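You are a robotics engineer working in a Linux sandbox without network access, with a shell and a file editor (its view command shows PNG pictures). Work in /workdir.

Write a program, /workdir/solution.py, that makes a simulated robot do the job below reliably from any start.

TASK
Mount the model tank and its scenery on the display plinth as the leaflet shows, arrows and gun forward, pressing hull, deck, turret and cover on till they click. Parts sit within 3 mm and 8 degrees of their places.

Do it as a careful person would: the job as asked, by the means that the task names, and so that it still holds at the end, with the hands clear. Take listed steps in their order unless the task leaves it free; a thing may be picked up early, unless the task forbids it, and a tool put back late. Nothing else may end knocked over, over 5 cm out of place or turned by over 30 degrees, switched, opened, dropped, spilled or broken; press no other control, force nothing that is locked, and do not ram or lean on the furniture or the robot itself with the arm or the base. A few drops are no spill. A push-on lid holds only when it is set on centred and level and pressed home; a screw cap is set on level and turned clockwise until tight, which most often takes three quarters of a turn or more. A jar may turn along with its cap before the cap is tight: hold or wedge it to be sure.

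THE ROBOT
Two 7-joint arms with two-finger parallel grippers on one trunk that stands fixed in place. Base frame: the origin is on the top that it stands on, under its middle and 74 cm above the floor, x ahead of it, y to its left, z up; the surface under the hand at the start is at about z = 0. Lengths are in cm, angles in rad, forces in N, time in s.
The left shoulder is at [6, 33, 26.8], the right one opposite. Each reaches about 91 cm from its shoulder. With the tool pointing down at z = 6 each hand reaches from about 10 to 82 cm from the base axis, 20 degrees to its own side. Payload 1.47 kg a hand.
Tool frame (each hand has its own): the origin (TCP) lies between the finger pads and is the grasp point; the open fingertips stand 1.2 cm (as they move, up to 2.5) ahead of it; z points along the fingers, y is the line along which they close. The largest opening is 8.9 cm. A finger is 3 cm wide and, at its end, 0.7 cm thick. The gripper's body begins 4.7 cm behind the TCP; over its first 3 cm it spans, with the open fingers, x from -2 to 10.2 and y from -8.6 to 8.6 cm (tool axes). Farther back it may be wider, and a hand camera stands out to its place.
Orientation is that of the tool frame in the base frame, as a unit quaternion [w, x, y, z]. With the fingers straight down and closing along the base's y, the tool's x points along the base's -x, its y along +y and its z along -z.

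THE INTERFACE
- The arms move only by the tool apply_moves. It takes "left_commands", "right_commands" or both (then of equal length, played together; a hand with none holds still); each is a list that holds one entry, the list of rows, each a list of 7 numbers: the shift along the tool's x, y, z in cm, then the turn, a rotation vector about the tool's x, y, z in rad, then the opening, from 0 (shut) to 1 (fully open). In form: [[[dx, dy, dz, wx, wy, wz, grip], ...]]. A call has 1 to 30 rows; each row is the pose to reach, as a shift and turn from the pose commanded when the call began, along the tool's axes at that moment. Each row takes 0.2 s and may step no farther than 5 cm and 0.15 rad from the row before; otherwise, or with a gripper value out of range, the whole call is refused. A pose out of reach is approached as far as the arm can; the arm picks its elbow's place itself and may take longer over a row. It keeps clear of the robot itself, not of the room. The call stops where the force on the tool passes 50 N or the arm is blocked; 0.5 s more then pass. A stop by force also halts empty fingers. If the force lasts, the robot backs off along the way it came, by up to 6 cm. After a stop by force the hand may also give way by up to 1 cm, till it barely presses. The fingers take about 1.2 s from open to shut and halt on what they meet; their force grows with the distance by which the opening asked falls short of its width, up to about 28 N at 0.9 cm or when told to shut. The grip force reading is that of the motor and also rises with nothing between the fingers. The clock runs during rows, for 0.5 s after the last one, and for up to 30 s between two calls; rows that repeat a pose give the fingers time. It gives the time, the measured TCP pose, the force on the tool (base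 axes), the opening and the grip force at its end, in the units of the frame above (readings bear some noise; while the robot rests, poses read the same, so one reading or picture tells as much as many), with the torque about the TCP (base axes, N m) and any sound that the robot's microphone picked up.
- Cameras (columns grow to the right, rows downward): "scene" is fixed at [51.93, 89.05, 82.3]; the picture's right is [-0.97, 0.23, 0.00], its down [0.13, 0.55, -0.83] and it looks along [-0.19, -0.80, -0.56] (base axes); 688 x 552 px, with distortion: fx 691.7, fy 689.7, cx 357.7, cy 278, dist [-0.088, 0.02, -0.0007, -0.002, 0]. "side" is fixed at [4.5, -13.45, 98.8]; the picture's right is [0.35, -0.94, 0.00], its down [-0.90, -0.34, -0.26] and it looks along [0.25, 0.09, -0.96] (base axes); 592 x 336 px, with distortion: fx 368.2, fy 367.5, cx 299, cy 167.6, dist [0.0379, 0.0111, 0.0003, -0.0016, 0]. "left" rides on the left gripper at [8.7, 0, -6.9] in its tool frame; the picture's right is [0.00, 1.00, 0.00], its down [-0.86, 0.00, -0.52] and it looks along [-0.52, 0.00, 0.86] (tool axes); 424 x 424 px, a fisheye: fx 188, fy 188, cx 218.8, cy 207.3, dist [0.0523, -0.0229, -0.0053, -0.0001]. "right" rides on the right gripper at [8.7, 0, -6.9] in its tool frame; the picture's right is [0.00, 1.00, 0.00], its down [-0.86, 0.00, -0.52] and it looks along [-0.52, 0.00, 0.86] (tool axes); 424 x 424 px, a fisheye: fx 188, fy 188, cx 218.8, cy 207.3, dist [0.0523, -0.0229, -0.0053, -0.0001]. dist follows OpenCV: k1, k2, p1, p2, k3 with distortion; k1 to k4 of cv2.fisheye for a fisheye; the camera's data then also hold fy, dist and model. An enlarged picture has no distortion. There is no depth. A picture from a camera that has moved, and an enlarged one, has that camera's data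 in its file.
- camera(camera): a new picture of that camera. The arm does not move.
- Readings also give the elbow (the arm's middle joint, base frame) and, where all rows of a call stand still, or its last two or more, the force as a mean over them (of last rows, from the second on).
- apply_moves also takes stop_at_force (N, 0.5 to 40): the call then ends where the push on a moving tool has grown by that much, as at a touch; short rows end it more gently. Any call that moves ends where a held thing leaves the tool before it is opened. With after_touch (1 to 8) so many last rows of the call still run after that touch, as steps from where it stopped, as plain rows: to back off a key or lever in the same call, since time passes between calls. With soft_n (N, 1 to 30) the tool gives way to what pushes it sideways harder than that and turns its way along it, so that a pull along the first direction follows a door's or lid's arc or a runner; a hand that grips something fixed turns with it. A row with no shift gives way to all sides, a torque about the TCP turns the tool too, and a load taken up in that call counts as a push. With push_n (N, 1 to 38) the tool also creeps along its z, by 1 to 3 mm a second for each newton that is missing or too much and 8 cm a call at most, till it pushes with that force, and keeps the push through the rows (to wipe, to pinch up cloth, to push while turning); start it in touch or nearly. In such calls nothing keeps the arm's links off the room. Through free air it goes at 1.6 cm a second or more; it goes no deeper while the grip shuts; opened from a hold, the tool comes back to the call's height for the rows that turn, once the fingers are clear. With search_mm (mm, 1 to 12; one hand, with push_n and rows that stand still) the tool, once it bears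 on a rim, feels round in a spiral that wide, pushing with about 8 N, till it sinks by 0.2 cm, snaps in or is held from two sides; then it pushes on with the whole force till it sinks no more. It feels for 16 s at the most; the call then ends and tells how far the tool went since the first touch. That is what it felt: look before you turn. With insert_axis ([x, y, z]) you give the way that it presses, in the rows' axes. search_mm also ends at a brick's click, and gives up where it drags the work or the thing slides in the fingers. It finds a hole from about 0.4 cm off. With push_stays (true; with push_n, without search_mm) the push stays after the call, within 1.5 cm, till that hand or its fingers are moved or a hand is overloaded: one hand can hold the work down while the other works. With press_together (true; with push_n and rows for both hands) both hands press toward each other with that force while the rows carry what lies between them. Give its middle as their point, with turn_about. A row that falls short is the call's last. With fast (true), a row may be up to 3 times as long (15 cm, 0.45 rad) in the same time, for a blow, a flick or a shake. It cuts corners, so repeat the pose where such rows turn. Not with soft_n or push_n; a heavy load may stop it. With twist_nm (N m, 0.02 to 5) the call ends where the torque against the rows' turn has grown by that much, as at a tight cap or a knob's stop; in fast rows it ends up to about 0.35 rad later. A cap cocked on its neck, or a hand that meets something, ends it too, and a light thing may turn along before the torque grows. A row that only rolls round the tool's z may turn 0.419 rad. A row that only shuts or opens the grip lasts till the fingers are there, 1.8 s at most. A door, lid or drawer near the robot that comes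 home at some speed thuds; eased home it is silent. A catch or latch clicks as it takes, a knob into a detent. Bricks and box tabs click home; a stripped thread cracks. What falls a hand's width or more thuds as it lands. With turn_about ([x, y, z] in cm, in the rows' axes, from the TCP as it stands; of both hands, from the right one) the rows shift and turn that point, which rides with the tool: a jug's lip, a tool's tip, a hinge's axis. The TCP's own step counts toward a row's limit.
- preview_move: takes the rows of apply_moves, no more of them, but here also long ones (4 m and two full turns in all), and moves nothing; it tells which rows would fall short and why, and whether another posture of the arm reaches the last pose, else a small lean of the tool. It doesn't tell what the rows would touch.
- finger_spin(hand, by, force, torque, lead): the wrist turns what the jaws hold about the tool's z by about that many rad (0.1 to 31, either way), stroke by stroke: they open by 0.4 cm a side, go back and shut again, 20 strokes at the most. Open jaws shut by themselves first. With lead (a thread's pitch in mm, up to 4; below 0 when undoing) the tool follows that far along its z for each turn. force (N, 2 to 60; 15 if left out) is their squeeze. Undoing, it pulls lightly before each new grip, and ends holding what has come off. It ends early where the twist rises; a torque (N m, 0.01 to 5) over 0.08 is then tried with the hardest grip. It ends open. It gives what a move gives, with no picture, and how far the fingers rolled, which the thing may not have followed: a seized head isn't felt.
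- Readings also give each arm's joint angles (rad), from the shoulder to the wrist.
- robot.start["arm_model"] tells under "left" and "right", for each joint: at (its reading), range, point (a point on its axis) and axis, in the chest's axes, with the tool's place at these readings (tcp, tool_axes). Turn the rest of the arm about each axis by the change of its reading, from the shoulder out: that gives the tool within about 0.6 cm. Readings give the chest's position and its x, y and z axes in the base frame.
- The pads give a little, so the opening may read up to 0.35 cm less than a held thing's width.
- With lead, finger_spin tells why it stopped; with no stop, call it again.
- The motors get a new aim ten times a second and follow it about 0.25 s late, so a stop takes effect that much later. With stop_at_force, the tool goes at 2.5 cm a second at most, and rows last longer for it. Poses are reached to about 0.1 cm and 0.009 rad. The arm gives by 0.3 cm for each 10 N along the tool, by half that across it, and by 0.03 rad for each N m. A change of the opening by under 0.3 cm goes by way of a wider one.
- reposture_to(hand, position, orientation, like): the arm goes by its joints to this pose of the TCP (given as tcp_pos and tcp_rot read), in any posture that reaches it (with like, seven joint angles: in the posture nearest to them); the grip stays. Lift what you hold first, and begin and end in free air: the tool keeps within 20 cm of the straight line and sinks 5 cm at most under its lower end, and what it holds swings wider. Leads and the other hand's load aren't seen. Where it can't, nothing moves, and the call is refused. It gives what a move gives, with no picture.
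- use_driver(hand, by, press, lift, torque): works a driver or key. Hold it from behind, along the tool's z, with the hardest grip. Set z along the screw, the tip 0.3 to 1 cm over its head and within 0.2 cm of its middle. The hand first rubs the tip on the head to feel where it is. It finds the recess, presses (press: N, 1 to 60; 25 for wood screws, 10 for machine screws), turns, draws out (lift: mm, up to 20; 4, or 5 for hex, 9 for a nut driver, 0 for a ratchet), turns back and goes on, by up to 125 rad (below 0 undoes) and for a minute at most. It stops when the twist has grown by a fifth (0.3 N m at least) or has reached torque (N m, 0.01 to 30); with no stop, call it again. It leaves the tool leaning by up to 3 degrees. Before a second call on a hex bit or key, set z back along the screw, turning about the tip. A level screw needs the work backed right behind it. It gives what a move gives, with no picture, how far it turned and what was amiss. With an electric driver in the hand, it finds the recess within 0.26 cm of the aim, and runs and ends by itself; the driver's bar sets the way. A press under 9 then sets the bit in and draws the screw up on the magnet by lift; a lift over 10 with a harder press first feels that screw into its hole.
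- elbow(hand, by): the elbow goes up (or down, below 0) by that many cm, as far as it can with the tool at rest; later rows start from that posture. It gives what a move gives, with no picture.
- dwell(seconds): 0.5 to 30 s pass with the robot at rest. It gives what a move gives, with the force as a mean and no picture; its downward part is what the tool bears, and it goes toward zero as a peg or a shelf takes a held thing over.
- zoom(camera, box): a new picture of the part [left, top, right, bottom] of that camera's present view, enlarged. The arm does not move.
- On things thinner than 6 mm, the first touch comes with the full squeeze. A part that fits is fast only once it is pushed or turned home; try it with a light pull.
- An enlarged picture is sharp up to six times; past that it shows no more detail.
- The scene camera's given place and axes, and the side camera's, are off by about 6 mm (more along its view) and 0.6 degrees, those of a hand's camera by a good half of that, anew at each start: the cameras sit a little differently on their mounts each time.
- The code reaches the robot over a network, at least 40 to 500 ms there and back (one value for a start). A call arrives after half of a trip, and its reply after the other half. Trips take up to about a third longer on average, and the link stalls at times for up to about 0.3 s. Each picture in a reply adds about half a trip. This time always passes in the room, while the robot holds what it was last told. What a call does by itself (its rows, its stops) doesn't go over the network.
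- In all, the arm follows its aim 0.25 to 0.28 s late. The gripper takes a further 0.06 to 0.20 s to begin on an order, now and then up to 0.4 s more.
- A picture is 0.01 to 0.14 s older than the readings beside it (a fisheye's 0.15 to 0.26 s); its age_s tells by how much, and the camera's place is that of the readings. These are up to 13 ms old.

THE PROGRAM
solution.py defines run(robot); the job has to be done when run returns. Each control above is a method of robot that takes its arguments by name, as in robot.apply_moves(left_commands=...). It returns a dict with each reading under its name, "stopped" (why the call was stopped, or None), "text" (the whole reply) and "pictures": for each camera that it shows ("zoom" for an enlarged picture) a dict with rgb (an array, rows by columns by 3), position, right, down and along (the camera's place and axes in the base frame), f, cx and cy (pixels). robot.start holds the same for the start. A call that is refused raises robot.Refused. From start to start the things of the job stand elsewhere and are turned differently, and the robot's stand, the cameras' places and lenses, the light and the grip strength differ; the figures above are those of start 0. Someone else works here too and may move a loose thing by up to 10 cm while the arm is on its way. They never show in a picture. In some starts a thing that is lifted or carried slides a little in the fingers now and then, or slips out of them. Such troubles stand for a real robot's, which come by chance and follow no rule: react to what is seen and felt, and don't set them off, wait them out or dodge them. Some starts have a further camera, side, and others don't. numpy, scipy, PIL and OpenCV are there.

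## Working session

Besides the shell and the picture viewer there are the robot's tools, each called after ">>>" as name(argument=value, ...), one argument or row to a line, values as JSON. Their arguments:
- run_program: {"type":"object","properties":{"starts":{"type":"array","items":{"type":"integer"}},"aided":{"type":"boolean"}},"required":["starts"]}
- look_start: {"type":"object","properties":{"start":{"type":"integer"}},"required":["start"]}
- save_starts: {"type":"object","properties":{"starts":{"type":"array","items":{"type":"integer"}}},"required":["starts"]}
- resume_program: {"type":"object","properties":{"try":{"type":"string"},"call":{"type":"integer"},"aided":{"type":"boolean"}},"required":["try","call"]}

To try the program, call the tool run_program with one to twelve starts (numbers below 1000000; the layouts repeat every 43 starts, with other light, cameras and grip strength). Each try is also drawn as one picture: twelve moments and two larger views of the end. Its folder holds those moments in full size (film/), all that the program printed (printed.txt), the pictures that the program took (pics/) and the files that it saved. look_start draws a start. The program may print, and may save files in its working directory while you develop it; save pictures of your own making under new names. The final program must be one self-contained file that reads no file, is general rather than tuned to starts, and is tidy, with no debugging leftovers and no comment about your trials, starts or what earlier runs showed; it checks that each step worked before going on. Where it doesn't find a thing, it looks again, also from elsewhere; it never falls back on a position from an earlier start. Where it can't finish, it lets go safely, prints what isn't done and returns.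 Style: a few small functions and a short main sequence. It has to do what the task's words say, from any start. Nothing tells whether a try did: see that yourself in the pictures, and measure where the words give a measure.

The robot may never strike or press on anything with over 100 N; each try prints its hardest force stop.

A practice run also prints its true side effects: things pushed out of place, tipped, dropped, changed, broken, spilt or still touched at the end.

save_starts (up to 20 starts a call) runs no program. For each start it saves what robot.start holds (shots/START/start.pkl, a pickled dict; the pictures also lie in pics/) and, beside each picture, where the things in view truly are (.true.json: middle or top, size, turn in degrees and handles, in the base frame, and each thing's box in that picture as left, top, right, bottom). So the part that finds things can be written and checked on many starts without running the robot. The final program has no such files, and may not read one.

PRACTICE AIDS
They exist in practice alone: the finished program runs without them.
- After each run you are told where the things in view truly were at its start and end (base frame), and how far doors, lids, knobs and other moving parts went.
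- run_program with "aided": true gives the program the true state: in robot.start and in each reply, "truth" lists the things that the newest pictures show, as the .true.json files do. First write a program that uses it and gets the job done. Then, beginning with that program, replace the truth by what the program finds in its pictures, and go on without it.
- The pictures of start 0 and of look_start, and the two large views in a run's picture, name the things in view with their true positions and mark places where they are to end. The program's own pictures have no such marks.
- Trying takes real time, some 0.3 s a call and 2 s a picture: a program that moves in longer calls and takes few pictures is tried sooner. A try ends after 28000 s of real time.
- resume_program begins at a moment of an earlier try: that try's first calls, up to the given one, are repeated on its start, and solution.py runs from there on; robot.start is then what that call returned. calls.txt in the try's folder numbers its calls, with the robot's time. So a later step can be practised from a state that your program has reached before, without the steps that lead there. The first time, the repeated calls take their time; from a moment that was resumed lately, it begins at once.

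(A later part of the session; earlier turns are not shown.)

```bash
cd /workdir/dev; ls -la . src; cat build.sh; cat src/1_geometry.py src/2_kit.py
```

```text
.:
total 16988
drwxr-xr-x 3 agent agent    4096 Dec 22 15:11 .
drwxr-xr-x 7 agent agent    4096 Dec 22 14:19 ..
-rw-r--r-- 1 agent agent    1218 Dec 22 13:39 a.txt
-rw-r--r-- 1 agent agent     284 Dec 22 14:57 a1.py
-rw-r--r-- 1 agent agent     820 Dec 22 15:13 a2.py
-rw-r--r-- 1 agent agent    1500 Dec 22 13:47 am.py
-rw-r--r-- 1 agent agent    1218 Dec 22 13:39 b.txt
-rw-r--r-- 1 agent agent    5676 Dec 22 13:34 ba.py
-rw-r--r-- 1 agent agent    1824 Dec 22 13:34 ba1.py
-rw-r--r-- 1 agent agent    4472 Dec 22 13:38 ba2.py
-rw-r--r-- 1 agent agent    1736 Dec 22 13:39 ba3.py
-rwxr-xr-x 1 agent agent     249 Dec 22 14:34 build.sh
-rw-r--r-- 1 agent agent     686 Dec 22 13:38 cal.pkl
-rw-r--r-- 1 agent agent     297 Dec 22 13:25 common.py
-rw-r--r-- 1 agent agent     375 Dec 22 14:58 ed.py
-rw-r--r-- 1 agent agent    5147 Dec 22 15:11 harness.py
-rw-r--r-- 1 agent agent  137158 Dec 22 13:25 lay1.png
-rw-r--r-- 1 agent agent  100686 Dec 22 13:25 lay2.png
-rw-r--r-- 1 agent agent     880 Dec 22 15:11 lg.py
-rw-r--r-- 1 agent agent 2081416 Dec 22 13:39 m.png
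-rw-r--r-- 1 agent agent 1722238 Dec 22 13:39 m_deck.png
-rw-r--r-- 1 agent agent 1726242 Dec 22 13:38 m_drums.png
-rw-r--r-- 1 agent agent 1757317 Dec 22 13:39 m_hull.png
-rw-r--r-- 1 agent agent 1190595 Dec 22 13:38 m_plate.png
-rw-r--r-- 1 agent agent 1004893 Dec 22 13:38 m_tree.png
-rw-r--r-- 1 agent agent 1632131 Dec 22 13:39 m_turret.png
-rw-r--r-- 1 agent agent 1699702 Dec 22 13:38 m_wall.png
-rw-r--r-- 1 agent agent    3794 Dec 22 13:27 motion.py
-rw-r--r-- 1 agent agent     404 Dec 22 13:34 o1.py
-rw-r--r-- 1 agent agent     889 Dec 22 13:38 o2.py
-rw-r--r-- 1 agent agent    2358 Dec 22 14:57 off.py
-rw-r--r-- 1 agent agent    1026 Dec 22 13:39 par0.pkl
-rw-r--r-- 1 agent agent     553 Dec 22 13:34 par8.pkl
-rw-r--r-- 1 agent agent     896 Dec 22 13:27 s2.py
-rw-r--r-- 1 agent agent    1754 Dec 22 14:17 s3.py
-rw-r--r-- 1 agent agent     910 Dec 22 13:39 sk.py
-rw-r--r-- 1 agent agent   28697 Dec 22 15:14 sol.py
drwxr-xr-x 2 agent agent    4096 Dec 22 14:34 src
-rw-r--r-- 1 agent agent    1977 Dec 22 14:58 stub.py
-rw-r--r-- 1 agent agent    1826 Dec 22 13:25 survey.py
-rw-r--r-- 1 agent agent 2078211 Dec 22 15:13 t.png
-rw-r--r-- 1 agent agent 2066348 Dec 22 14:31 t2.png
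-rw-r--r-- 1 agent agent     735 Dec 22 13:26 tile.py
-rw-r--r-- 1 agent agent    1690 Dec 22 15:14 x1.py

src:
total 44
drwxr-xr-x 2 agent agent 4096 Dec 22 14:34 .
drwxr-xr-x 3 agent agent 4096 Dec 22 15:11 ..
-rw-r--r-- 1 agent agent 2374 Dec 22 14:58 1_geometry.py
-rw-r--r-- 1 agent agent 2817 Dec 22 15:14 2_kit.py
-rw-r--r-- 1 agent agent 6769 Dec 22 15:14 3_vision.py
-rw-r--r-- 1 agent agent 9360 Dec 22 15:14 5_arm.py
-rw-r--r-- 1 agent agent 7377 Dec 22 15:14 6_job.py
#!/bin/bash
# build.sh [extra files...] -> /workdir/solution.py ; also dev/sol.py (clean)
cd /workdir/dev; cat src/*.py > sol.py; cat sol.py "$@" > ../solution.py; python3 -c "import ast;ast.parse(open('/workdir/solution.py').read())"; wc -l sol.py
"""Mounts the model tank and its scenery on the display plinth.

Parts are found by colour and outline with the hand cameras, gripped across their sides and lowered
into their seats by touch. Lengths are in cm and angles in rad. A frame is a 4 x 4 matrix. A hand's
pose is (x, y, z, yaw, tilt): yaw is the side on which its camera is, and tilt raises the camera.
"""
from dataclasses import dataclass, field
from itertools import product
from math import atan2, cos, pi, sin, sqrt

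import cv2
import numpy as np
from numpy.linalg import inv, norm
from scipy.ndimage import gaussian_filter1d, map_coordinates
from scipy.optimize import least_squares
from scipy.spatial.transform import Rotation


class Setback(Exception):
    """A step did not work, but may when it is tried again."""


# ---------------------------------------------------------------- geometry

def frame(x=0.0, y=0.0, z=0.0, yaw=0.0, pitch=0.0, roll=0.0):
    matrix = np.eye(4)
    matrix[:3, :3] = Rotation.from_euler("ZYX", [yaw, pitch, roll]).as_matrix()
    matrix[:3, 3] = x, y, z
    return matrix


def nudge(change):
    """The frame of a shift and a rotation vector."""
    matrix = np.eye(4)
    matrix[:3, :3] = cv2.Rodrigues(np.array(change[3:], float))[0]
    matrix[:3, 3] = change[:3]
    return matrix


def change_of(matrix):
    return np.r_[matrix[:3, 3], Rotation.from_matrix(matrix[:3, :3]).as_rotvec()]


def moved(matrix, points):
    return np.asarray(points) @ matrix[:3, :3].T + matrix[:3, 3]


def hand_frame(pose):
    return frame(*pose[:4], -pose[4], pi)


def hand_pose(matrix):
    return np.r_[matrix[:3, 3], atan2(matrix[0, 1], -matrix[1, 1]), atan2(matrix[2, 0], -matrix[2, 2])]


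def raised(pose, height):
    return pose + np.array([0, 0, height, 0, 0])


def wrap(angle):
    return (angle + pi) % (2 * pi) - pi


def difference(pose, other):
    return np.r_[pose[:3] - other[:3], wrap(pose[3:] - other[3:])]


def mirrored(*points):
    return np.r_[points, np.multiply(points, [1, -1, 1])].astype(float)


def box(length, width, low, high, x=0.0, y=0.0):
    return np.array(list(product((x - length / 2, x + length / 2), (y - width / 2, y + width / 2), (low, high))))


def lathe(*rings, x=0.0):
    """A round body, given by (radius, height) pairs."""
    return np.array([(x + r * cos(a), r * sin(a), z) for r, z in rings for a in np.arange(20) * pi / 10])


# ---------------------------------------------------------------- the kit

ONE_WAY = [(0, 0), (pi, pi)]
EITHER_WAY = list(product((0, pi), repeat=2))
ANY_WAY = list(product(np.arange(12) * pi / 6, (pi / 2, -pi / 2)))


@dataclass(eq=False)
class Part:
    """A part in its own frame: the origin is under its middle, and its front is toward -x."""
    name: str
    pieces: list                # convex point sets that make up its outline
    tint: tuple                 # RGB weights under which it is brighter than its surroundings
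    seat: tuple = (0, 0, 0)     # its place in the plinth's frame
    depth: float = 0.0          # how far it sinks into its seat
    width: float = 0.0          # between the fingers
    grip: float = 0.0           # height of the fingertips over its foot
    ways: list = None           # the hand's yaw on the part and over the plinth
    clicks: bool = False
    pose: np.ndarray = None     # where it was last seen

    @property
    def points(self):
        return np.vstack(self.pieces)


def make_kit():
    """The plinth, and then the parts in the order of the leaflet."""
    steps = [box(3.47 - 0.475 * i, 0.69, 0.4, 1.555 + 0.239 * i) for i in range(4)]
    drums = [lathe((0.429, 0.4), (0.429, 1.74), x=x) for x in (-0.457, 0.457)]
    crown = lathe((0.95, 0.7), (0.95, 1.4), (0.72, 2.4), (0.03, 4.2))
    tracks = mirrored((-4.7, 2, 1.6), (4.85, 2, 1.6), (-4.6, 2, 0.9), (4.6, 2, 0.9), (-3.3, 2, 0), (3.1, 2, 0))
    deck = mirrored((-4.92, 2.03, 0.33), (4.92, 2.03, 0.33), (-3.35, 1.94, 1), (4.84, 1.94, 1))
    octagon = [(-2.34, 0.69), (-1.33, 1.66), (1.12, 1.66), (2.34, 1.245)]
    turret = mirrored(*[(x, y, z) for x, y in octagon for z in (0.35, 1.2)])
    return [
        Part("plinth", [box(19.31, 5.32, 1.1, 1.8)], (0.5, 0.5, -1)),
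        Part("wall", [box(3.6, 1, 0, 0.4), *steps], (1, -0.7, -0.7), (-7.2, 1.7, 1.3), 0.5, 0.71, 0.75, EITHER_WAY),
        Part("name plate", [box(4.6, 0.8, 0, 0.4), box(4.6, 0.5, 0.4, 1.85)], (0.5, 0.5, -1.2),
             (-6.9, -1.8, 1.3), 0.5, 0.53, 0.75, EITHER_WAY),
        Part("drums", [box(2, 1.6, 0, 0.4), *drums], (-1, -0.3, 1), (7.99, -1.33, 1.3), 0.5, 0.83, 0.75, EITHER_WAY),
        Part("tree", [lathe((0.8, 0), (0.8, 0.4)), crown], (-0.4, 0.2, -0.6), (8.1, 1.3, 1.3), 0.5, 2.0, 0.7, ANY_WAY),
        Part("hull", [box(9.82, 4.1, 1.65, 1.8), tracks], (-0.4, 0, -0.4), (0.85, 0, 1.8), 0.6, 4.09, 0.6, ONE_WAY, True),
        Part("deck", [deck, box(8.7, 2.5, 0, 0.3)], (-0.5, 1, -0.8), (0.85, 0, 3.27), 0.3, 3.96, 0.48, ONE_WAY, True),
        Part("turret", [turret, box(5.9, 0.22, 0.8, 1, x=-5.25)], (-0.5, 1, -0.8),
             (0.63, 0, 3.9), 0.37, 3.43, 0.48, ONE_WAY, True),
        Part("cover", [box(19.8, 5.8, 0, 0.15)], (-0.3, -0.3, -0.3), (0, 0, 1), 0.8, 5.82, 3.0, EITHER_WAY, True),
    ]
```

```bash
cd /workdir/dev; cat src/3_vision.py src/5_arm.py
```

```text
# ---------------------------------------------------------------- measuring by outline

MOUNT = np.array([[0, -0.8557, -0.5175, 8.673], [1, 0, 0, 0], [0, -0.5175, 0.8557, -6.917], [0, 0, 0, 1]])
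ON_TABLE = [0, 1, 5]    # a thing on the table may shift along x and y and turn about z
IN_HAND = [0, 2, 4]     # a held thing may shift along the tool's x and z and turn about y


def project(lens, camera, points):
    seen = (points - camera[:3, 3]) @ camera[:3, :3]
    if lens.get("model") == "fisheye":
        off_axis = np.hypot(seen[..., :1], seen[..., 1:2]) + 1e-9
        angle = np.arctan2(off_axis, seen[..., 2:])
        scale = angle * np.polyval([*lens["dist"][::-1], 1], angle ** 2) / off_axis
    else:
        scale = 1 / np.maximum(seen[..., 2:], 0.5)
    return seen[..., :2] * scale * lens["f"] + [lens["cx"], lens["cy"]]


def zoom_box(lens, camera, points):
    """The box in the fisheye picture whose enlargement, which is free of distortion, shows the points."""
    rays = np.clip(project(dict(f=1, cx=0, cy=0), camera, points), (-1.6, -1.4), (1.6, 0.8))
    middle, half = (rays.min(0) + rays.max(0)) / 2, max(0.19, np.ptp(rays, axis=0).max() / 2 + 0.08)
    square = np.array([[(middle[0] + x, middle[1] + y, 1) for x in (-half, half)] for y in (-half, half)])
    corners = project(lens, np.eye(4), square)
    edges = corners[:, 0, 0].max(), corners[0, :, 1].max(), corners[:, 1, 0].min(), corners[1, :, 1].min()
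    return [int(edge) for edge in np.clip(np.add(edges, (-2, -2, 3, 3)), 0, lens["rgb"].shape[0] - 1)]


class View:
    """A picture of a hand's camera. `hidden` lists what stands in front of it, in the tool frame."""

    def __init__(self, picture, white, mount_error, hidden):
        self.picture, self.rgb, self.mount_error = picture, (picture["rgb"] / white).astype(np.float32), mount_error
        self.nominal = np.eye(4)
        self.nominal[:3] = np.transpose([picture[key] for key in ("right", "down", "along", "position")])
        self.hand = self.nominal @ inv(MOUNT)
        self.hidden = cv2.dilate(self.mask([moved(self.hand, piece) for piece in hidden]), np.ones((15, 15)))

    def project(self, points):
        return project(self.picture, self.nominal @ nudge(self.mount_error), points)

    def mask(self, pieces):
        mask = np.zeros(self.rgb.shape[:2], np.uint8)
        for piece in pieces:
            fill(mask, self.project(piece), 1)
        return mask


def fill(image, pixels, value):
    cv2.fillConvexPoly(image, cv2.convexHull(np.round(pixels * 16).astype(np.int32)), value, shift=4)


def outline(view, part, pose):
    """Points of the part that lie on its visible outline, with their outward directions in the picture."""
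    points, normals = [], []
    for piece in part.pieces:
        pixels = view.project(moved(pose, piece))
        corners = cv2.convexHull(pixels.astype(np.float32), returnPoints=False).ravel()
        for i, j in zip(corners, np.roll(corners, -1)):
            side = pixels[j] - pixels[i]
            count = int(np.clip(norm(side) / 3, 1, 300))
            points.extend(piece[i] + np.outer((np.arange(count) + 0.5) / count, piece[j] - piece[i]))
            normals.extend([side[::-1] * [1, -1] / (norm(side) + 1e-9)] * count)
    points, normals = np.array(points), np.array(normals)
    covered = view.mask([moved(pose, piece) for piece in part.pieces]) | view.hidden
    covered = np.pad(covered[5:-5, 5:-5], 5, constant_values=1)
    beside = view.project(moved(pose, points)) + 2 * normals
    visible = map_coordinates(covered, beside.T[::-1], order=0, cval=1) == 0
    return points[visible], normals[visible]


def nearest_edges(view, part, pose, reach):
    """Pairs the outline with the edges within `reach` pixels, and tells which of those are distinct."""
    points, normals = outline(view, part, pose)
    if len(points) < 20:
        raise Setback(f"the {part.name} is out of sight")
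    contrast = cv2.GaussianBlur(view.rgb, (0, 0), 0.7)
    contrast = (np.log(0.2 + contrast) if reach > 3 else contrast) @ part.tint   # the log hides shading but shifts edges
    steps = np.arange(-reach - 3, reach + 3.1, 0.5)
    pixels = view.project(moved(pose, points))
    lines = pixels[:, None] + steps[:, None] * normals[:, None]
    fall = -gaussian_filter1d(map_coordinates(contrast, lines.T[::-1], order=1, mode="nearest").T, 2, order=1)
    peak = (fall * np.exp(-0.5 * (steps / reach) ** 2))[:, 6:-6].argmax(1) + 6
    before, at, after = (fall[np.arange(len(peak)), peak + i] for i in (-1, 0, 1))
    offset = steps[peak] + np.clip(0.25 * (before - after) / np.minimum(before - 2 * at + after, -1e-9), -0.5, 0.5)
    distinct = (at > np.maximum(before, after)) & (at > max(0.006, 0.25 * np.median(at)))
    return points, normals, pixels + offset[:, None] * normals, distinct


def misfit(view, pose, edges):
    points, normals, pixels, distinct = edges
    return ((view.project(moved(pose, points)) - pixels) * normals).sum(1)[distinct]


def shifted(pose, pivot, axes, amounts):
    change = np.zeros(6)
    change[axes] = amounts
    return pivot @ nudge(change) @ inv(pivot) @ pose


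def solve(errors, count, reach):
    return least_squares(lambda x: np.r_[errors(x), 3 * x], np.zeros(count), loss="cauchy",
                         f_scale=max(0.7, reach / 4), x_scale="jac", max_nfev=15).x


def fit(view, part, pose, axes=ON_TABLE, reaches=(14, 8, 5, 3)):
    """The pose near the given one at which the part's outline lies on the picture's edges."""
    for reach in reaches:
        edges = nearest_edges(view, part, pose, reach)
        pivot = frame(*pose[:3, 3]) if axes is ON_TABLE else view.hand
        amounts = solve(lambda x: misfit(view, shifted(pose, pivot, axes, x), edges), len(axes), reach)
        pose = shifted(pose, pivot, axes, amounts)
    return pose


def support(view, part, pose):
    """The share of the outline that the picture bears out."""
    edges = nearest_edges(view, part, pose, 4)
    return (abs(misfit(view, pose, edges)) < 2).sum() / len(edges[0])


def fit_mount(views, part, pose):
    """Finds a part's pose together with the mount error that several views of it share."""
    mount_error = views[0].mount_error
    for reach in (24, 14, 8, 5, 3):
        edges = [nearest_edges(view, part, pose, reach) for view in views]
        so_far, pivot = mount_error.copy(), frame(*pose[:3, 3])

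        def errors(x):
            mount_error[:] = so_far + x[3:]
            trial = shifted(pose, pivot, ON_TABLE, x[:3])
            return np.concatenate([*map(misfit, views, [trial] * len(views), edges), mount_error[3:] / 0.005])

        amounts = solve(errors, 9, reach)
        mount_error[:] = so_far + amounts[3:]
        pose = shifted(pose, pivot, ON_TABLE, amounts[:3])
    return pose


# ---------------------------------------------------------------- the arms

FULL_OPENING = 8.9
BASES = {"left": np.array([6, 33]), "right": np.array([6, -33])}
PARKED = {"left": (24, 60, 33, 1.0, 0), "right": (14, -70, 30, -1.4, 0)}
POSTS = [(0, 0, 6.5), (6, 33, 5.5), (6, -33, 5.5)]      # the robot's mast and columns: x, y, radius
LANE = 31           # x of the free lane between the robot and the leaflet
LEAFLET_FOOT = 43   # the leaflet is taken to lean back from here unless a part shows that there is more room
CARRY = 7.4         # hand and load travel this high, above all parts


def fingertip(opening):
    """How far the fingertips stand ahead of the TCP."""
    return sqrt(5.5 ** 2 - (opening / 2 - 0.9) ** 2) - 3


def fingers(opening):
    tip, half = fingertip(opening), opening / 2
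    profile = [(half, tip), (half + 0.7, tip), (half + 1.15, tip - 0.9), (half + 2.5, -1.5),
               (5.2 + 0.4 * opening, -4), (half, -2)]
    finger = np.array([(x, y, z) for x in (-1.5, 0, 1.5) for y, z in profile])
    return [finger, finger * [1, -1, 1]]


def hand_points(opening):
    body = mirrored((2.4, 5.2, -4.8), (-2.4, 5.2, -4.8), (3.7, 5.2, -15), (-3.7, 5.2, -15), (-5.7, 1.6, -8.4),
                    (-5.7, 1.6, -12), (9.8, 2, -6.7), (9.8, 0, -6.7), (11, 2, -8.8), (7, 1.5, -7), (4.5, 1.5, -7))
    return np.vstack([*fingers(opening), body])


def room_cost(points, foot=LEAFLET_FOOT):
    """Grows as the points come near the robot's posts or the leaflet."""
    gaps = [(norm(points[:, :2] - (x, y), axis=1) - radius).min() for x, y, radius in POSTS]
    gaps.append((foot + 0.7 * points[:, 2] - points[:, 0]).min())
    return 2 * np.maximum(0, 1 - np.array(gaps)).sum()


class Arm:
    def __init__(self, robot, side):
        self.robot, self.side, self.base = robot, side, BASES[side]
        self.lens = robot.start["pictures"][side]
        self.white = np.median(self.lens["rgb"][-55:-25, 180:260], axis=(0, 1))     # the gripper's white body
        self.mount_error, self.calibrated = np.zeros(6), False
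        self.bias = np.eye(4)       # from the TCP's reading to where the camera's data put it
        self.grip, self.heard = 1.0, []
        self.load, self.hold = None, None   # the held part and its frame in the tool's
        self.read(robot.start)
        self.aim = self.at          # the commanded frame, from which rows count
        self.doubt = 0.01           # its variance
        self.pose = hand_pose(self.at)
        joints = robot.start[f"{side}_joint angles"]
        wound = self.azimuth(self.pose) + (joints[6] if side == "left" else -joints[6])
        self.pose[3] = wound + wrap(self.pose[3] - wound)

    def read(self, reply):
        w, *vector = reply[f"{self.side}_tcp_rot"]
        self.at = nudge([*reply[f"{self.side}_tcp_pos"], *Rotation.from_quat([*vector, w]).as_rotvec()]) @ self.bias
        self.opening = float(np.clip(reply[f"{self.side}_width"], 0, FULL_OPENING))
        self.heard += [sound for sound in ("snap", "pop") if sound in str(reply.get("heard"))]

    def shape(self):
        """Points of the hand and its load, in the tool frame."""
        return np.vstack([hand_points(self.opening), *self.load_pieces()])

    def load_pieces(self):
        return [moved(self.hold, piece) for piece in self.load.pieces] if self.load else []

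    def wrist(self, pose):
        """Where the wrist is from the shoulder."""
        x, y, z, yaw, tilt = pose
        return np.r_[(x, y) - self.base, z - 26.8] + 24.7 * np.r_[-sin(tilt) * cos(yaw), -sin(tilt) * sin(yaw), cos(tilt)]

    def azimuth(self, pose):
        return atan2(*self.wrist(pose)[1::-1])

    def unwound(self, pose):
        """The same pose, with its yaw counted so that the wrist is turned by less than half a turn."""
        return np.r_[pose[:3], self.azimuth(pose) + wrap(pose[3] - self.azimuth(pose)), pose[4]]

    def strain(self, pose):
        """Grows as the pose folds, stretches or twists the arm."""
        wrist, twist = self.wrist(pose), abs(pose[3] - self.azimuth(pose))
        return (0.3 * max(0, 21 - norm(wrist[:2])) ** 2 + 0.3 * max(0, norm(wrist) - 64) ** 2
                + 10 * max(0, twist - 2.5) ** 2 + 0.1 * twist)

    def easy_near(self, pose):
        """The pose, shifted as little as it takes to make it easy and clear of the room."""
        def cost(shift):
            trial = pose + shift
            return 0.2 * norm(shift) + self.strain(trial) + 3 * room_cost(moved(hand_frame(trial), shape))

        shape = self.shape()
        return pose + min(((x, y, 0, 0, 0) for x, y in product(range(-21, 22, 3), repeat=2)), key=cost)

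    def route(self, start, goal, shape):
        """Poses that lead up, across and down to the goal, by way of the lane where that is clearer."""
        goal, top = self.unwound(goal), max(start[2], goal[2])
        twists = [pose[3] - self.azimuth(pose) for pose in (start, goal)]

        def across(*vias):
            corners = np.array([start[:2], *vias, goal[:2]])
            poses = np.linspace(start, goal, 7)
            poses[:, 2] = top
            for axis in (0, 1):
                poses[:, axis] = np.interp(range(7), np.linspace(0, 6, len(corners)), corners[:, axis])
            for pose in poses:
                pose[3] = np.clip(pose[3], *(self.azimuth(pose) + np.r_[min(-2.5, *twists), max(2.5, *twists)]))
            return poses

        def cost(poses):
            worst = max(self.strain(pose) + 3 * room_cost(moved(hand_frame(pose), shape)) for pose in poses)
            return worst + 0.02 * norm(np.diff(poses[:, :2], axis=0), axis=1).sum()

        ways = [across(), across((LANE, (start[1] + goal[1]) / 2)), across((LANE, start[1]), (LANE, goal[1]))]
        return [*min(ways, key=cost), goal]

    def rows(self, poses):
        rows, last = [], np.array([0, 0, 0, 1.0])
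        for pose in poses:
            step = inv(self.aim) @ hand_frame(pose)
            turn = Rotation.from_matrix(step[:3, :3]).as_quat()
            last = turn if turn @ last > 0 else -turn
            vector = last[:3] * 2 * atan2(norm(last[:3]), last[3]) / (norm(last[:3]) + 1e-12)
            rows.append([float(value) for value in (*step[:3, 3], *vector, self.grip)])
        return {f"{self.side}_commands": [rows]}

    def reaches(self, poses):
        try:
            return "every row is in reach" in self.robot.preview_move(**self.rows(poses))["text"]
        except self.robot.Refused:
            return False

    def play(self, poses, **limits):
        """One call of rows. Tells whether it was stopped on the way."""
        reply = self.robot.apply_moves(**self.rows(poses), **limits)
        self.read(reply)
        self.track(min(poses, key=lambda pose: norm(hand_frame(pose) - self.at)) if reply["stopped"] else poses[-1])
        if self.load and self.opening < 0.5 * self.load.width:
            name, self.load = self.load.name, None
            raise Setback(f"the {name} slipped out of the fingers")
        if any("out of reach" in key for key in reply) and not reply["stopped"] and norm(self.pose - poses[-1]) > 0.3:
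            raise Setback(f"the {self.side} arm fell short")
        return bool(reply["stopped"])

    def track(self, expected):
        """Updates the commanded frame, weighing where it should be against where the hand has landed."""
        miss = difference(hand_pose(self.at), expected)
        astray = norm(miss[:3]) > 0.3 or norm(miss[3:]) > 0.02
        self.doubt += astray + (0.003 * norm(expected - self.pose)) ** 2 + 0.012 ** 2
        trust = self.doubt / (self.doubt + 0.05 ** 2)
        self.doubt *= 1 - trust
        self.aim = hand_frame(expected) @ nudge(trust * change_of(inv(hand_frame(expected)) @ self.at))
        self.pose = expected + miss * astray

    def move(self, *goals, step=4.0, **limits):
        """Goes through the goals in straight lines and comes to rest. Tells whether it was stopped."""
        poses = [self.pose]
        for goal in goals:
            change = goal - poses[-1]
            count = int(max(norm(change[:3]) / step, norm(change[3:]) / 0.13)) + 1
            poses.extend(np.linspace(poses[-1], goal, count + 1)[1:])
        poses = poses[1:] + poses[-1:] * 2
        return any(self.play(poses[i:i + 30], **limits) for i in range(0, len(poses), 30))

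    def travel(self, goal):
        if self.move(*self.route(self.pose, np.array(goal, float), self.shape())):
            raise Setback(f"the {self.side} arm was stopped on its way")

    def open(self, opening):
        self.grip = min(1.0, opening / FULL_OPENING)
        self.read(self.robot.apply_moves(**{f"{self.side}_commands": [[[0, 0, 0, 0, 0, 0, self.grip]]]}))

    def look(self, points=None, hidden=()):
        """A new picture, enlarged round the points if any are given."""
        if points is None:
            picture = self.robot.camera(camera=self.side)["pictures"][self.side]
        else:
            edges = zoom_box(self.lens, self.at @ MOUNT @ nudge(self.mount_error), points)
            picture = self.robot.zoom(camera=self.side, box=edges)["pictures"]["zoom"]
        view = View(picture, self.white, self.mount_error, [*fingers(self.opening), *hidden])
        offset = nudge(change_of(inv(self.at) @ view.hand))
        self.bias, self.at, self.aim = self.bias @ offset, self.at @ offset, self.aim @ offset
        return view
```

```bash
cd /workdir/dev; cat src/6_job.py; echo ------; cat harness.py; echo ------; cat stub.py; echo -----; cat x1.py
```

```text
# ---------------------------------------------------------------- the job

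TILTS = np.radians([0, 12, -12, 22, -22, 32, -30, 42])
SIGHTS = [(2.3, -2, 0, 10), (0.8, -4, 8, 14), (0.8, -4, -8, 14), (0, -1, 0, 10), (-0.8, -4, 8, 14), (-2.3, -2, 0, 10)]
PECKS = [(0, 0), (0, 0)] + [(r * cos(a), r * sin(a)) for r, a in zip(np.linspace(0.07, 0.2, 14), np.arange(14) * 2.4)]


def grasp(part, yaw, tilt):
    """The hand's frame in the part's, with the lowest finger corner at the part's gripping height."""
    return hand_frame((0, 0, part.grip + 1.5 * abs(sin(tilt)) + fingertip(part.width) * cos(tilt), yaw, tilt))


def above(pose, shape):
    """The pose raised till the shape that rides on the tool is at carrying height."""
    return raised(pose, max(0, CARRY - moved(hand_frame(pose), shape)[:, 2].min()))


class Job:
    def __init__(self, robot):
        self.left, self.right = self.arms = [Arm(robot, side) for side in ("left", "right")]
        self.plinth, *self.parts = self.kit = make_kit()
        self.active = None

    def use(self, arm):
        """Parks the other arm, so that this one has the table to itself."""
        if self.active is not arm:
            other = self.left if arm is self.right else self.right
            other.travel(PARKED[other.side])
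            self.active = arm

    def calibrate(self, arm):
        """Finds how the arm's camera sits, from views of the plinth from several sides."""
        self.use(arm)
        arm.open(FULL_OPENING)
        middle, views = self.plinth.pose[:2, 3], []
        for twist, *place in SIGHTS[::1 if arm.pose[3] > arm.azimuth(arm.pose) else -1]:
            yaw = atan2(*(middle - arm.base)[::-1]) + twist
            arm.travel(arm.easy_near(np.r_[moved(frame(*middle, 0, yaw), place), yaw, 0]))
            views.append(arm.look(moved(self.plinth.pose, self.plinth.points)))
        self.plinth.pose = fit_mount(views, self.plinth, self.plinth.pose)
        if min(support(view, self.plinth, self.plinth.pose) for view in views) < 0.5:
            arm.mount_error[:] = 0
            self.plinth.pose = None
            raise Setback("the views of the plinth do not agree")
        arm.calibrated = True

    def crowding(self, part, hand, opening):
        """Grows as the hand at that frame comes near the room or other parts."""
        points = moved(hand, hand_points(opening))
        cost = room_cost(points, max(LEAFLET_FOOT, hand[0, 3] + 3))
        for other in self.kit:
            if other is not part and other.pose is not None:
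                local = moved(inv(other.pose), points)
                for piece in other.pieces if other.name != "cover" else [box(19.8, 5.8, 0, 5.8)]:
                    gap = np.maximum(piece.min(0) - local, local - piece.max(0)).max(1).min()
                    cost += max(0, 1 - gap) + 20 * np.clip(-gap, 0, 0.5)
        return cost

    def plan(self, part):
        """The arm and the grasp that carry the part to its seat most easily, and the seat's turn."""
        options = []
        seat = self.plinth.pose @ frame(*part.seat)
        for (yaw, seat_yaw), tilt in product(part.ways, TILTS):
            ends = part.pose @ grasp(part, yaw, tilt), seat @ grasp(part, seat_yaw, tilt)
            cost = 6 * abs(tilt) + self.crowding(part, ends[0], part.width + 1.6) + self.crowding(part, ends[1], part.width + 0.8)
            for arm in self.arms:
                poses = [arm.unwound(hand_pose(end)) for end in ends]
                options.append((cost + sum(map(arm.strain, poses)) + 0.8 * (arm is self.left), arm, poses, yaw, seat_yaw, tilt))
        for cost, arm, (pick, place), yaw, seat_yaw, tilt in sorted(options, key=lambda option: option[0])[:30]:
            self.use(arm)
            if not arm.calibrated:
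                self.calibrate(arm)
            empty = hand_points(part.width + 1.6)
            loaded = np.vstack([empty, moved(inv(grasp(part, yaw, tilt)), part.points)])
            if arm.reaches([*arm.route(arm.pose, above(pick, empty), empty), pick,
                            *arm.route(above(pick, loaded), above(place, loaded), loaded), raised(place, -0.3)]):
                return arm, grasp(part, yaw, tilt), frame(*part.seat, seat_yaw - yaw)
        raise Setback(f"no arm can carry the {part.name} to its place")

    def pick(self, arm, part, grip):
        self.use(arm)
        arm.open(FULL_OPENING)
        arm.travel(above(hand_pose(part.pose @ grip), hand_points(part.width + 1.6)))
        self.measure(arm, part)
        goal = arm.pose + difference(hand_pose(part.pose @ grip), arm.pose)
        arm.open(part.width + 1.6)
        arm.move(above(goal, arm.shape()))
        if arm.move(raised(goal, 0.3), step=0.5, stop_at_force=6) or arm.move(goal):
            raise Setback(f"the fingers met something on their way down to the {part.name}")
        arm.open(0)
        if abs(arm.opening - part.width) > 0.35:
            raise Setback(f"the fingers did not close on the {part.name}")
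        arm.load, arm.hold = part, between_pads(inv(arm.at) @ part.pose, inv(grip))
        self.feel(arm)
        arm.move(above(arm.pose, arm.shape()), step=1.5)

    def insert(self, arm, part, seat):
        def home():
            return arm.unwound(hand_pose(self.plinth.pose @ seat @ inv(arm.hold)))
        arm.travel(above(home(), arm.shape()))
        self.measure(arm, self.plinth)
        arm.move(above(home(), arm.shape()))
        if arm.move(raised(home(), part.depth + 1.0), step=0.5, stop_at_force=4):
            raise Setback(f"the {part.name} met something above its seat")
        self.feel(arm)
        arm.heard.clear()
        for peck in PECKS:
            goal = home() + np.r_[peck, 0, 0, 0]
            arm.move(raised(goal, part.depth + 0.25))
            for force in (2, 3, 3) if part.clicks else (2,):
                arm.move(raised(goal, -0.3), step=0.045, stop_at_force=force)
                height = arm.at[2, 3] - goal[2]
                if "snap" in arm.heard if part.clicks else height < 0.2:
                    return
                if height > part.depth - 0.12:
                    break
            arm.move(raised(arm.pose, part.depth + 0.25 - height))
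        raise Setback(f"the {part.name} did not go into its seat")

    def release(self, arm):
        arm.load = None
        arm.open(arm.opening + 0.8)
        arm.move(above(arm.pose, arm.shape()), step=1.5)

    def mount(self, part):
        if self.plinth.pose is None:
            self.find(self.plinth)
        if not self.right.calibrated:
            self.calibrate(self.right)
        self.find(part)
        arm, grip, seat = self.plan(part)
        self.pick(arm, part, grip)
        self.insert(arm, part, seat)
        self.release(arm)
        part.pose = self.plinth.pose @ seat
        self.check(arm, part)


def between_pads(hold, planned):
    """The hold after the pads have centred and squared the part: only shifts along them remain."""
    shift = hold[:3, 3] - planned[:3, 3]
    return frame(shift[0], 0, shift[2]) @ planned


def run(robot):
    job = Job(robot)
    job.survey()
    for part in job.parts:
        for attempt in range(3):
            try:
                job.mount(part)
                break
            except Setback as setback:
                print(setback)
                if job.recover(part): break
    job.active.travel(PARKED[job.active.side])
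------


# ================================================================ DEV HARNESS
import pickle, time, traceback, builtins
TN={'plinth':'display plinth','wall':'miniature brick wall','name plate':'name plate','drums':'miniature oil drums','tree':'miniature fir tree','hull':'tracked lower hull','deck':'model deck','turret':'model turret','cover':'clear display cover'}
TRUTH={}; PICS=[]; LOG=[]; CALLS=[0]; JOB=[]; TAG=['']
np.set_printoptions(precision=3,suppress=True,linewidth=200)
def log(*a): LOG.append('[%d] '%CALLS[0]+' '.join(str(x) for x in a))
def print(*a): log('PRINT',*a); builtins.print(*a)
def true_pose(name):
    t=TRUTH.get(TN[name])
    if t is None: return None
    return frame(*t['centre'][:2],max(0,t['foot_top_z'][0]) if t['foot_top_z'][0]>.3 else 0,np.radians(t['yaw']))@frame({'hull':.08,'turret':3.0}.get(name,0))
def brief(T): return None if T is None else np.r_[T[:3,3],np.degrees(Rotation.from_matrix(T[:3,:3]).as_euler('ZYX'))].round(2)
def tr(name):
    t=TRUTH.get(TN[name]); return None if t is None else (t['centre'],t['yaw'],t['tilt'],t['foot_top_z'])
class Spy:
    def __init__(s,robot):
        s.last=dict(robot.start); s.robot=robot; s.start=robot.start; s.Refused=robot.Refused; s.note(robot.start)
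    def note(s,o):
        for t in o.get('truth') or []:
            old=TRUTH.get(t['name']); held=[TN[a.load.name] for j in JOB for a in j.arms if a.load]
            if old and t['name'] in TN.values() and t['name'] not in held and (norm(np.subtract(old['centre'],t['centre']))>.19): log('MOVED',t['name'],old['centre'],old['yaw'],'->',t['centre'],t['yaw'],t['tilt'])
            TRUTH[t['name']]=t
    def __getattr__(s,name):
        def call(**kw):
            o=getattr(s.robot,name)(**kw)
            if name=='preview_move':
                if 'every row' not in o['text']: log('preview',list(kw)[0][:5],o['text'][:150].replace('\n',' '))
                return o
            CALLS[0]+=1; s.note(o); s.last.update(o)
            side=next((k.split('_')[0] for k in kw if k.endswith('_commands')),None)
            if side and (o['stopped'] and 'force on the tool changed' not in o['stopped'] or o.get('heard') and 'snap' not in o['heard'] or any('out of reach' in k for k in o) or VERBOSE):
                log('  ',side,np.array(o[side+'_tcp_pos']),'F',o[side+'_force'],'w',o[side+'_width'],str(o['stopped'])[:70],'HEARD '+str(o['heard']) if o.get('heard') else '',['SHORT' for k in o if 'out of reach' in k] or '')
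            return o
        return call
VERBOSE=False
def wrap_method(cls,name,after=None,before=None):
    f=getattr(cls,name)
    def g(self,*a,**k):
        if before: before(self,*a,**k)
        r=f(self,*a,**k)
        if after: after(self,r,*a,**k)
        return r
    setattr(cls,name,g)
def keep(arm,view,*a,**k):
    p=dict(view.picture); p['rgb']=cv2.imencode('.png',p['rgb'])[1]
    st=[f.name for f in traceback.extract_stack() if f.name not in('g','keep','run','<module>')][-4:]
    PICS.append(dict(pic=p,side=arm.side,call=CALLS[0],opening=arm.opening,truth=dict(TRUTH),err=arm.mount_error,load=arm.load and arm.load.name,hold=arm.hold,stack=st,tag=TAG[0],poses={q.name:q.pose for q in JOB[0].kit}))
wrap_method(Arm,'look',keep)
wrap_method(Job,'__init__',lambda j,r,*a:JOB.append(j))
wrap_method(Job,'calibrate',lambda j,r,arm:log('calibrated',arm.side,arm.mount_error,brief(j.plinth.pose),tr('plinth')))
wrap_method(Job,'mount',lambda j,r,p,*a:log('DONE',p.name,rel(p)),lambda j,p,*a:(TAG.__setitem__(0,p.name),log('=====',p.name,'t',getattr(j.right.robot,'last',{}).get('time_s') if CALLS[0] else 0)))
def rel(p):
    if true_pose('plinth') is None or true_pose(p.name) is None: return ''
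    return 'off',(brief(inv(true_pose('plinth')@frame(*p.seat))@true_pose(p.name))[:4]).tolist(),'tilt',tr(p.name)[2]
HELD={}
def after_play(arm,r,poses,**k):
    if arm.load and TN[arm.load.name] in TRUTH:
        t=TRUTH[TN[arm.load.name]]; p=np.r_[moved(inv(arm.at),t['centre']),t['tilt']]
        old=HELD.get(id(arm.load))
        if old is None or old[1]!=GRASPS[0] or abs(p-old[0])[:3].max()>.17 or abs(p-old[0])[3]>1:
            if old is not None and old[1]==GRASPS[0]: log('SLID',arm.load.name,(p-old[0]).round(2),'hand tilt %.2f'%arm.pose[4],'z %.1f'%arm.pose[2],'tilt',t['tilt'])
            HELD[id(arm.load)]=(p,GRASPS[0])
    if r and 'stop_at_force' in k: log('   touch',(arm.at[:3,3]-poses[-1][:3]).round(2),k['stop_at_force'],'F',arm.robot.last[arm.side+'_force'],arm.heard)
GRASPS=[0]
def after_open(arm,r,w):
    if w==0:
        GRASPS[0]+=1
        for q in JOB[0].kit:
            t=TRUTH.get(TN[q.name])
            if t: HELD[id(q)]=(np.r_[moved(inv(arm.at),t['centre']),t['tilt']],GRASPS[0])
wrap_method(Arm,'play',after_play); wrap_method(Arm,'open',after_open)
_run=run
def run(robot):
    t=time.time(); c=time.process_time()
    try: _run(Spy(robot))
    except Exception: log('CRASH',traceback.format_exc()); builtins.print('CRASH')
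    finally:
        log('END real %.0f cpu %.0f pics %d'%(time.time()-t,time.process_time()-c,len(PICS)))
        open('log.txt','w').write('\n'.join(LOG)+'\n'); pickle.dump(PICS,open('views.pkl','wb'))
------


# ================================================================ STUBS (truth)
def lookout(y): return (27,y-8.7,27,pi/2,0)
def _survey(self):
    self.use(self.right)
    for y in (-48,-20,8):
        self.right.travel(lookout(y)); self.right.look()
    for p in self.kit: p.pose=true_pose(p.name)
def _find(self,part):
    self.use(self.right); part.pose=true_pose(part.name)
    if part.pose is None: raise Setback('unseen '+part.name)
    if not self.right.load: self.right.open(FULL_OPENING)
    self.right.travel(lookout(np.clip(part.pose[1,3]+6,-52,8)))
    self.right.look(moved(part.pose,part.points)); part.pose=true_pose(part.name)
def _measure(self,arm,part):
    old=part.pose
    view=arm.look(moved(part.pose,part.points),arm.load_pieces() if arm.load and arm.load.name!='cover' else [])
    t=true_pose(part.name)
    if norm(t[:2,3]-old[:2,3])>1: part.pose=t; raise Setback('moved')
    part.pose=fit(view,part,t)
    if part.name=='tree': part.pose[:3,:3]=old[:3,:3]
    log('measure',part.name,brief(part.pose)[:4],'err',brief(inv(t)@part.pose)[[0,1,3]],'sup %.2f'%support(view,part,part.pose))
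def _feel(self,arm):
    view=arm.look(moved(arm.at@arm.hold,arm.load.points))
    t=TRUTH[TN[arm.load.name]]
    log('feel',arm.load.name,moved(inv(arm.at@arm.hold),t['centre']).round(2),'tilt',t['tilt'],'w',arm.opening,'q',arm.robot.last[arm.side+'_joint angles'])
def _check(self,arm,part):
    arm.look(moved(part.pose,part.points))
def _recover(self,part):
    arm=self.active
    if arm.load: self.release(arm); log('GAVE UP',part.name,rel(part)); return True
    arm.open(arm.opening+1); arm.move(above(arm.pose,arm.shape())); arm.look()
    log('recover',part.name,tr(part.name))
    return tr(part.name) is None or tr(part.name)[2]>20
Job.survey=_survey; Job.find=_find; Job.measure=_measure; Job.feel=_feel; Job.check=_check; Job.recover=_recover
wrap_method(Job,'plan',lambda j,r,p:log('plan',r[0].side,'pick',hand_pose(p.pose@r[1])))
del PECKS[9:]
-----

TILTS=np.radians([20,-20])
import random
def wiggle(arm,force,mode):
    ax=[float(x) for x in -arm.aim[2,:3]]
    p0=np.array(tr('plinth')[0]); t0=arm.robot.last['time_s']; z0=arm.at[2,3]
    if mode=='search': arm.play([arm.pose]*3,push_n=force,insert_axis=ax,search_mm=3)
    else:
        i=np.arange(28); r=.06+.22*i/27
        arm.play([arm.pose+np.r_[a*cos(b),a*sin(b),0,0,0] for a,b in zip(r,i*.7)]+[arm.pose]*2,push_n=force,insert_axis=ax)
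    return '%s%.1f sank %.2f plinth %s t %.1f F %s'%(mode,force,z0-arm.at[2,3],(tr('plinth')[0]-p0)[:2].round(1),arm.robot.last['time_s']-t0,arm.robot.last[arm.side+'_force'])
def _insert(self,arm,part,seat):
    def home(): return arm.unwound(hand_pose(self.plinth.pose @ seat @ inv(arm.hold)))
    modes=[('wig',1.),('search',2.),('wig',2.)]
    for k in range(4):
        arm.travel(above(home(), arm.shape())); self.measure(arm, self.plinth)
        a=random.random()*7; off=np.r_[.17*cos(a),.17*sin(a),0,0,0]; g=home()+off
        arm.move(above(g, arm.shape())); arm.move(raised(g, part.depth + .9), step=0.5, stop_at_force=4)
        if k==0: self.feel(arm)
        arm.heard.clear()
        arm.move(raised(g,-.3),step=.06,stop_at_force=1.5); h=arm.at[2,3]-g[2]
        m,f=modes[k%3] if not part.clicks else ('wig',1.5)
        s=wiggle(arm,f,m) if not arm.heard else ''
        log('WIG',part.name,'h0 %.2f'%h,s,'h %.2f'%(arm.at[2,3]-g[2]),rel(part)[1][:3],rel(part)[3],arm.heard)
        if part.clicks and not arm.heard and rel(part)[1][2]<.25: arm.move(raised(g,-.3),step=.045,stop_at_force=3)
        if arm.heard or k>=2 and rel(part)[1][2]<.15: return
        arm.move(above(arm.pose,arm.shape()),step=1)
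Job.insert=_insert
```

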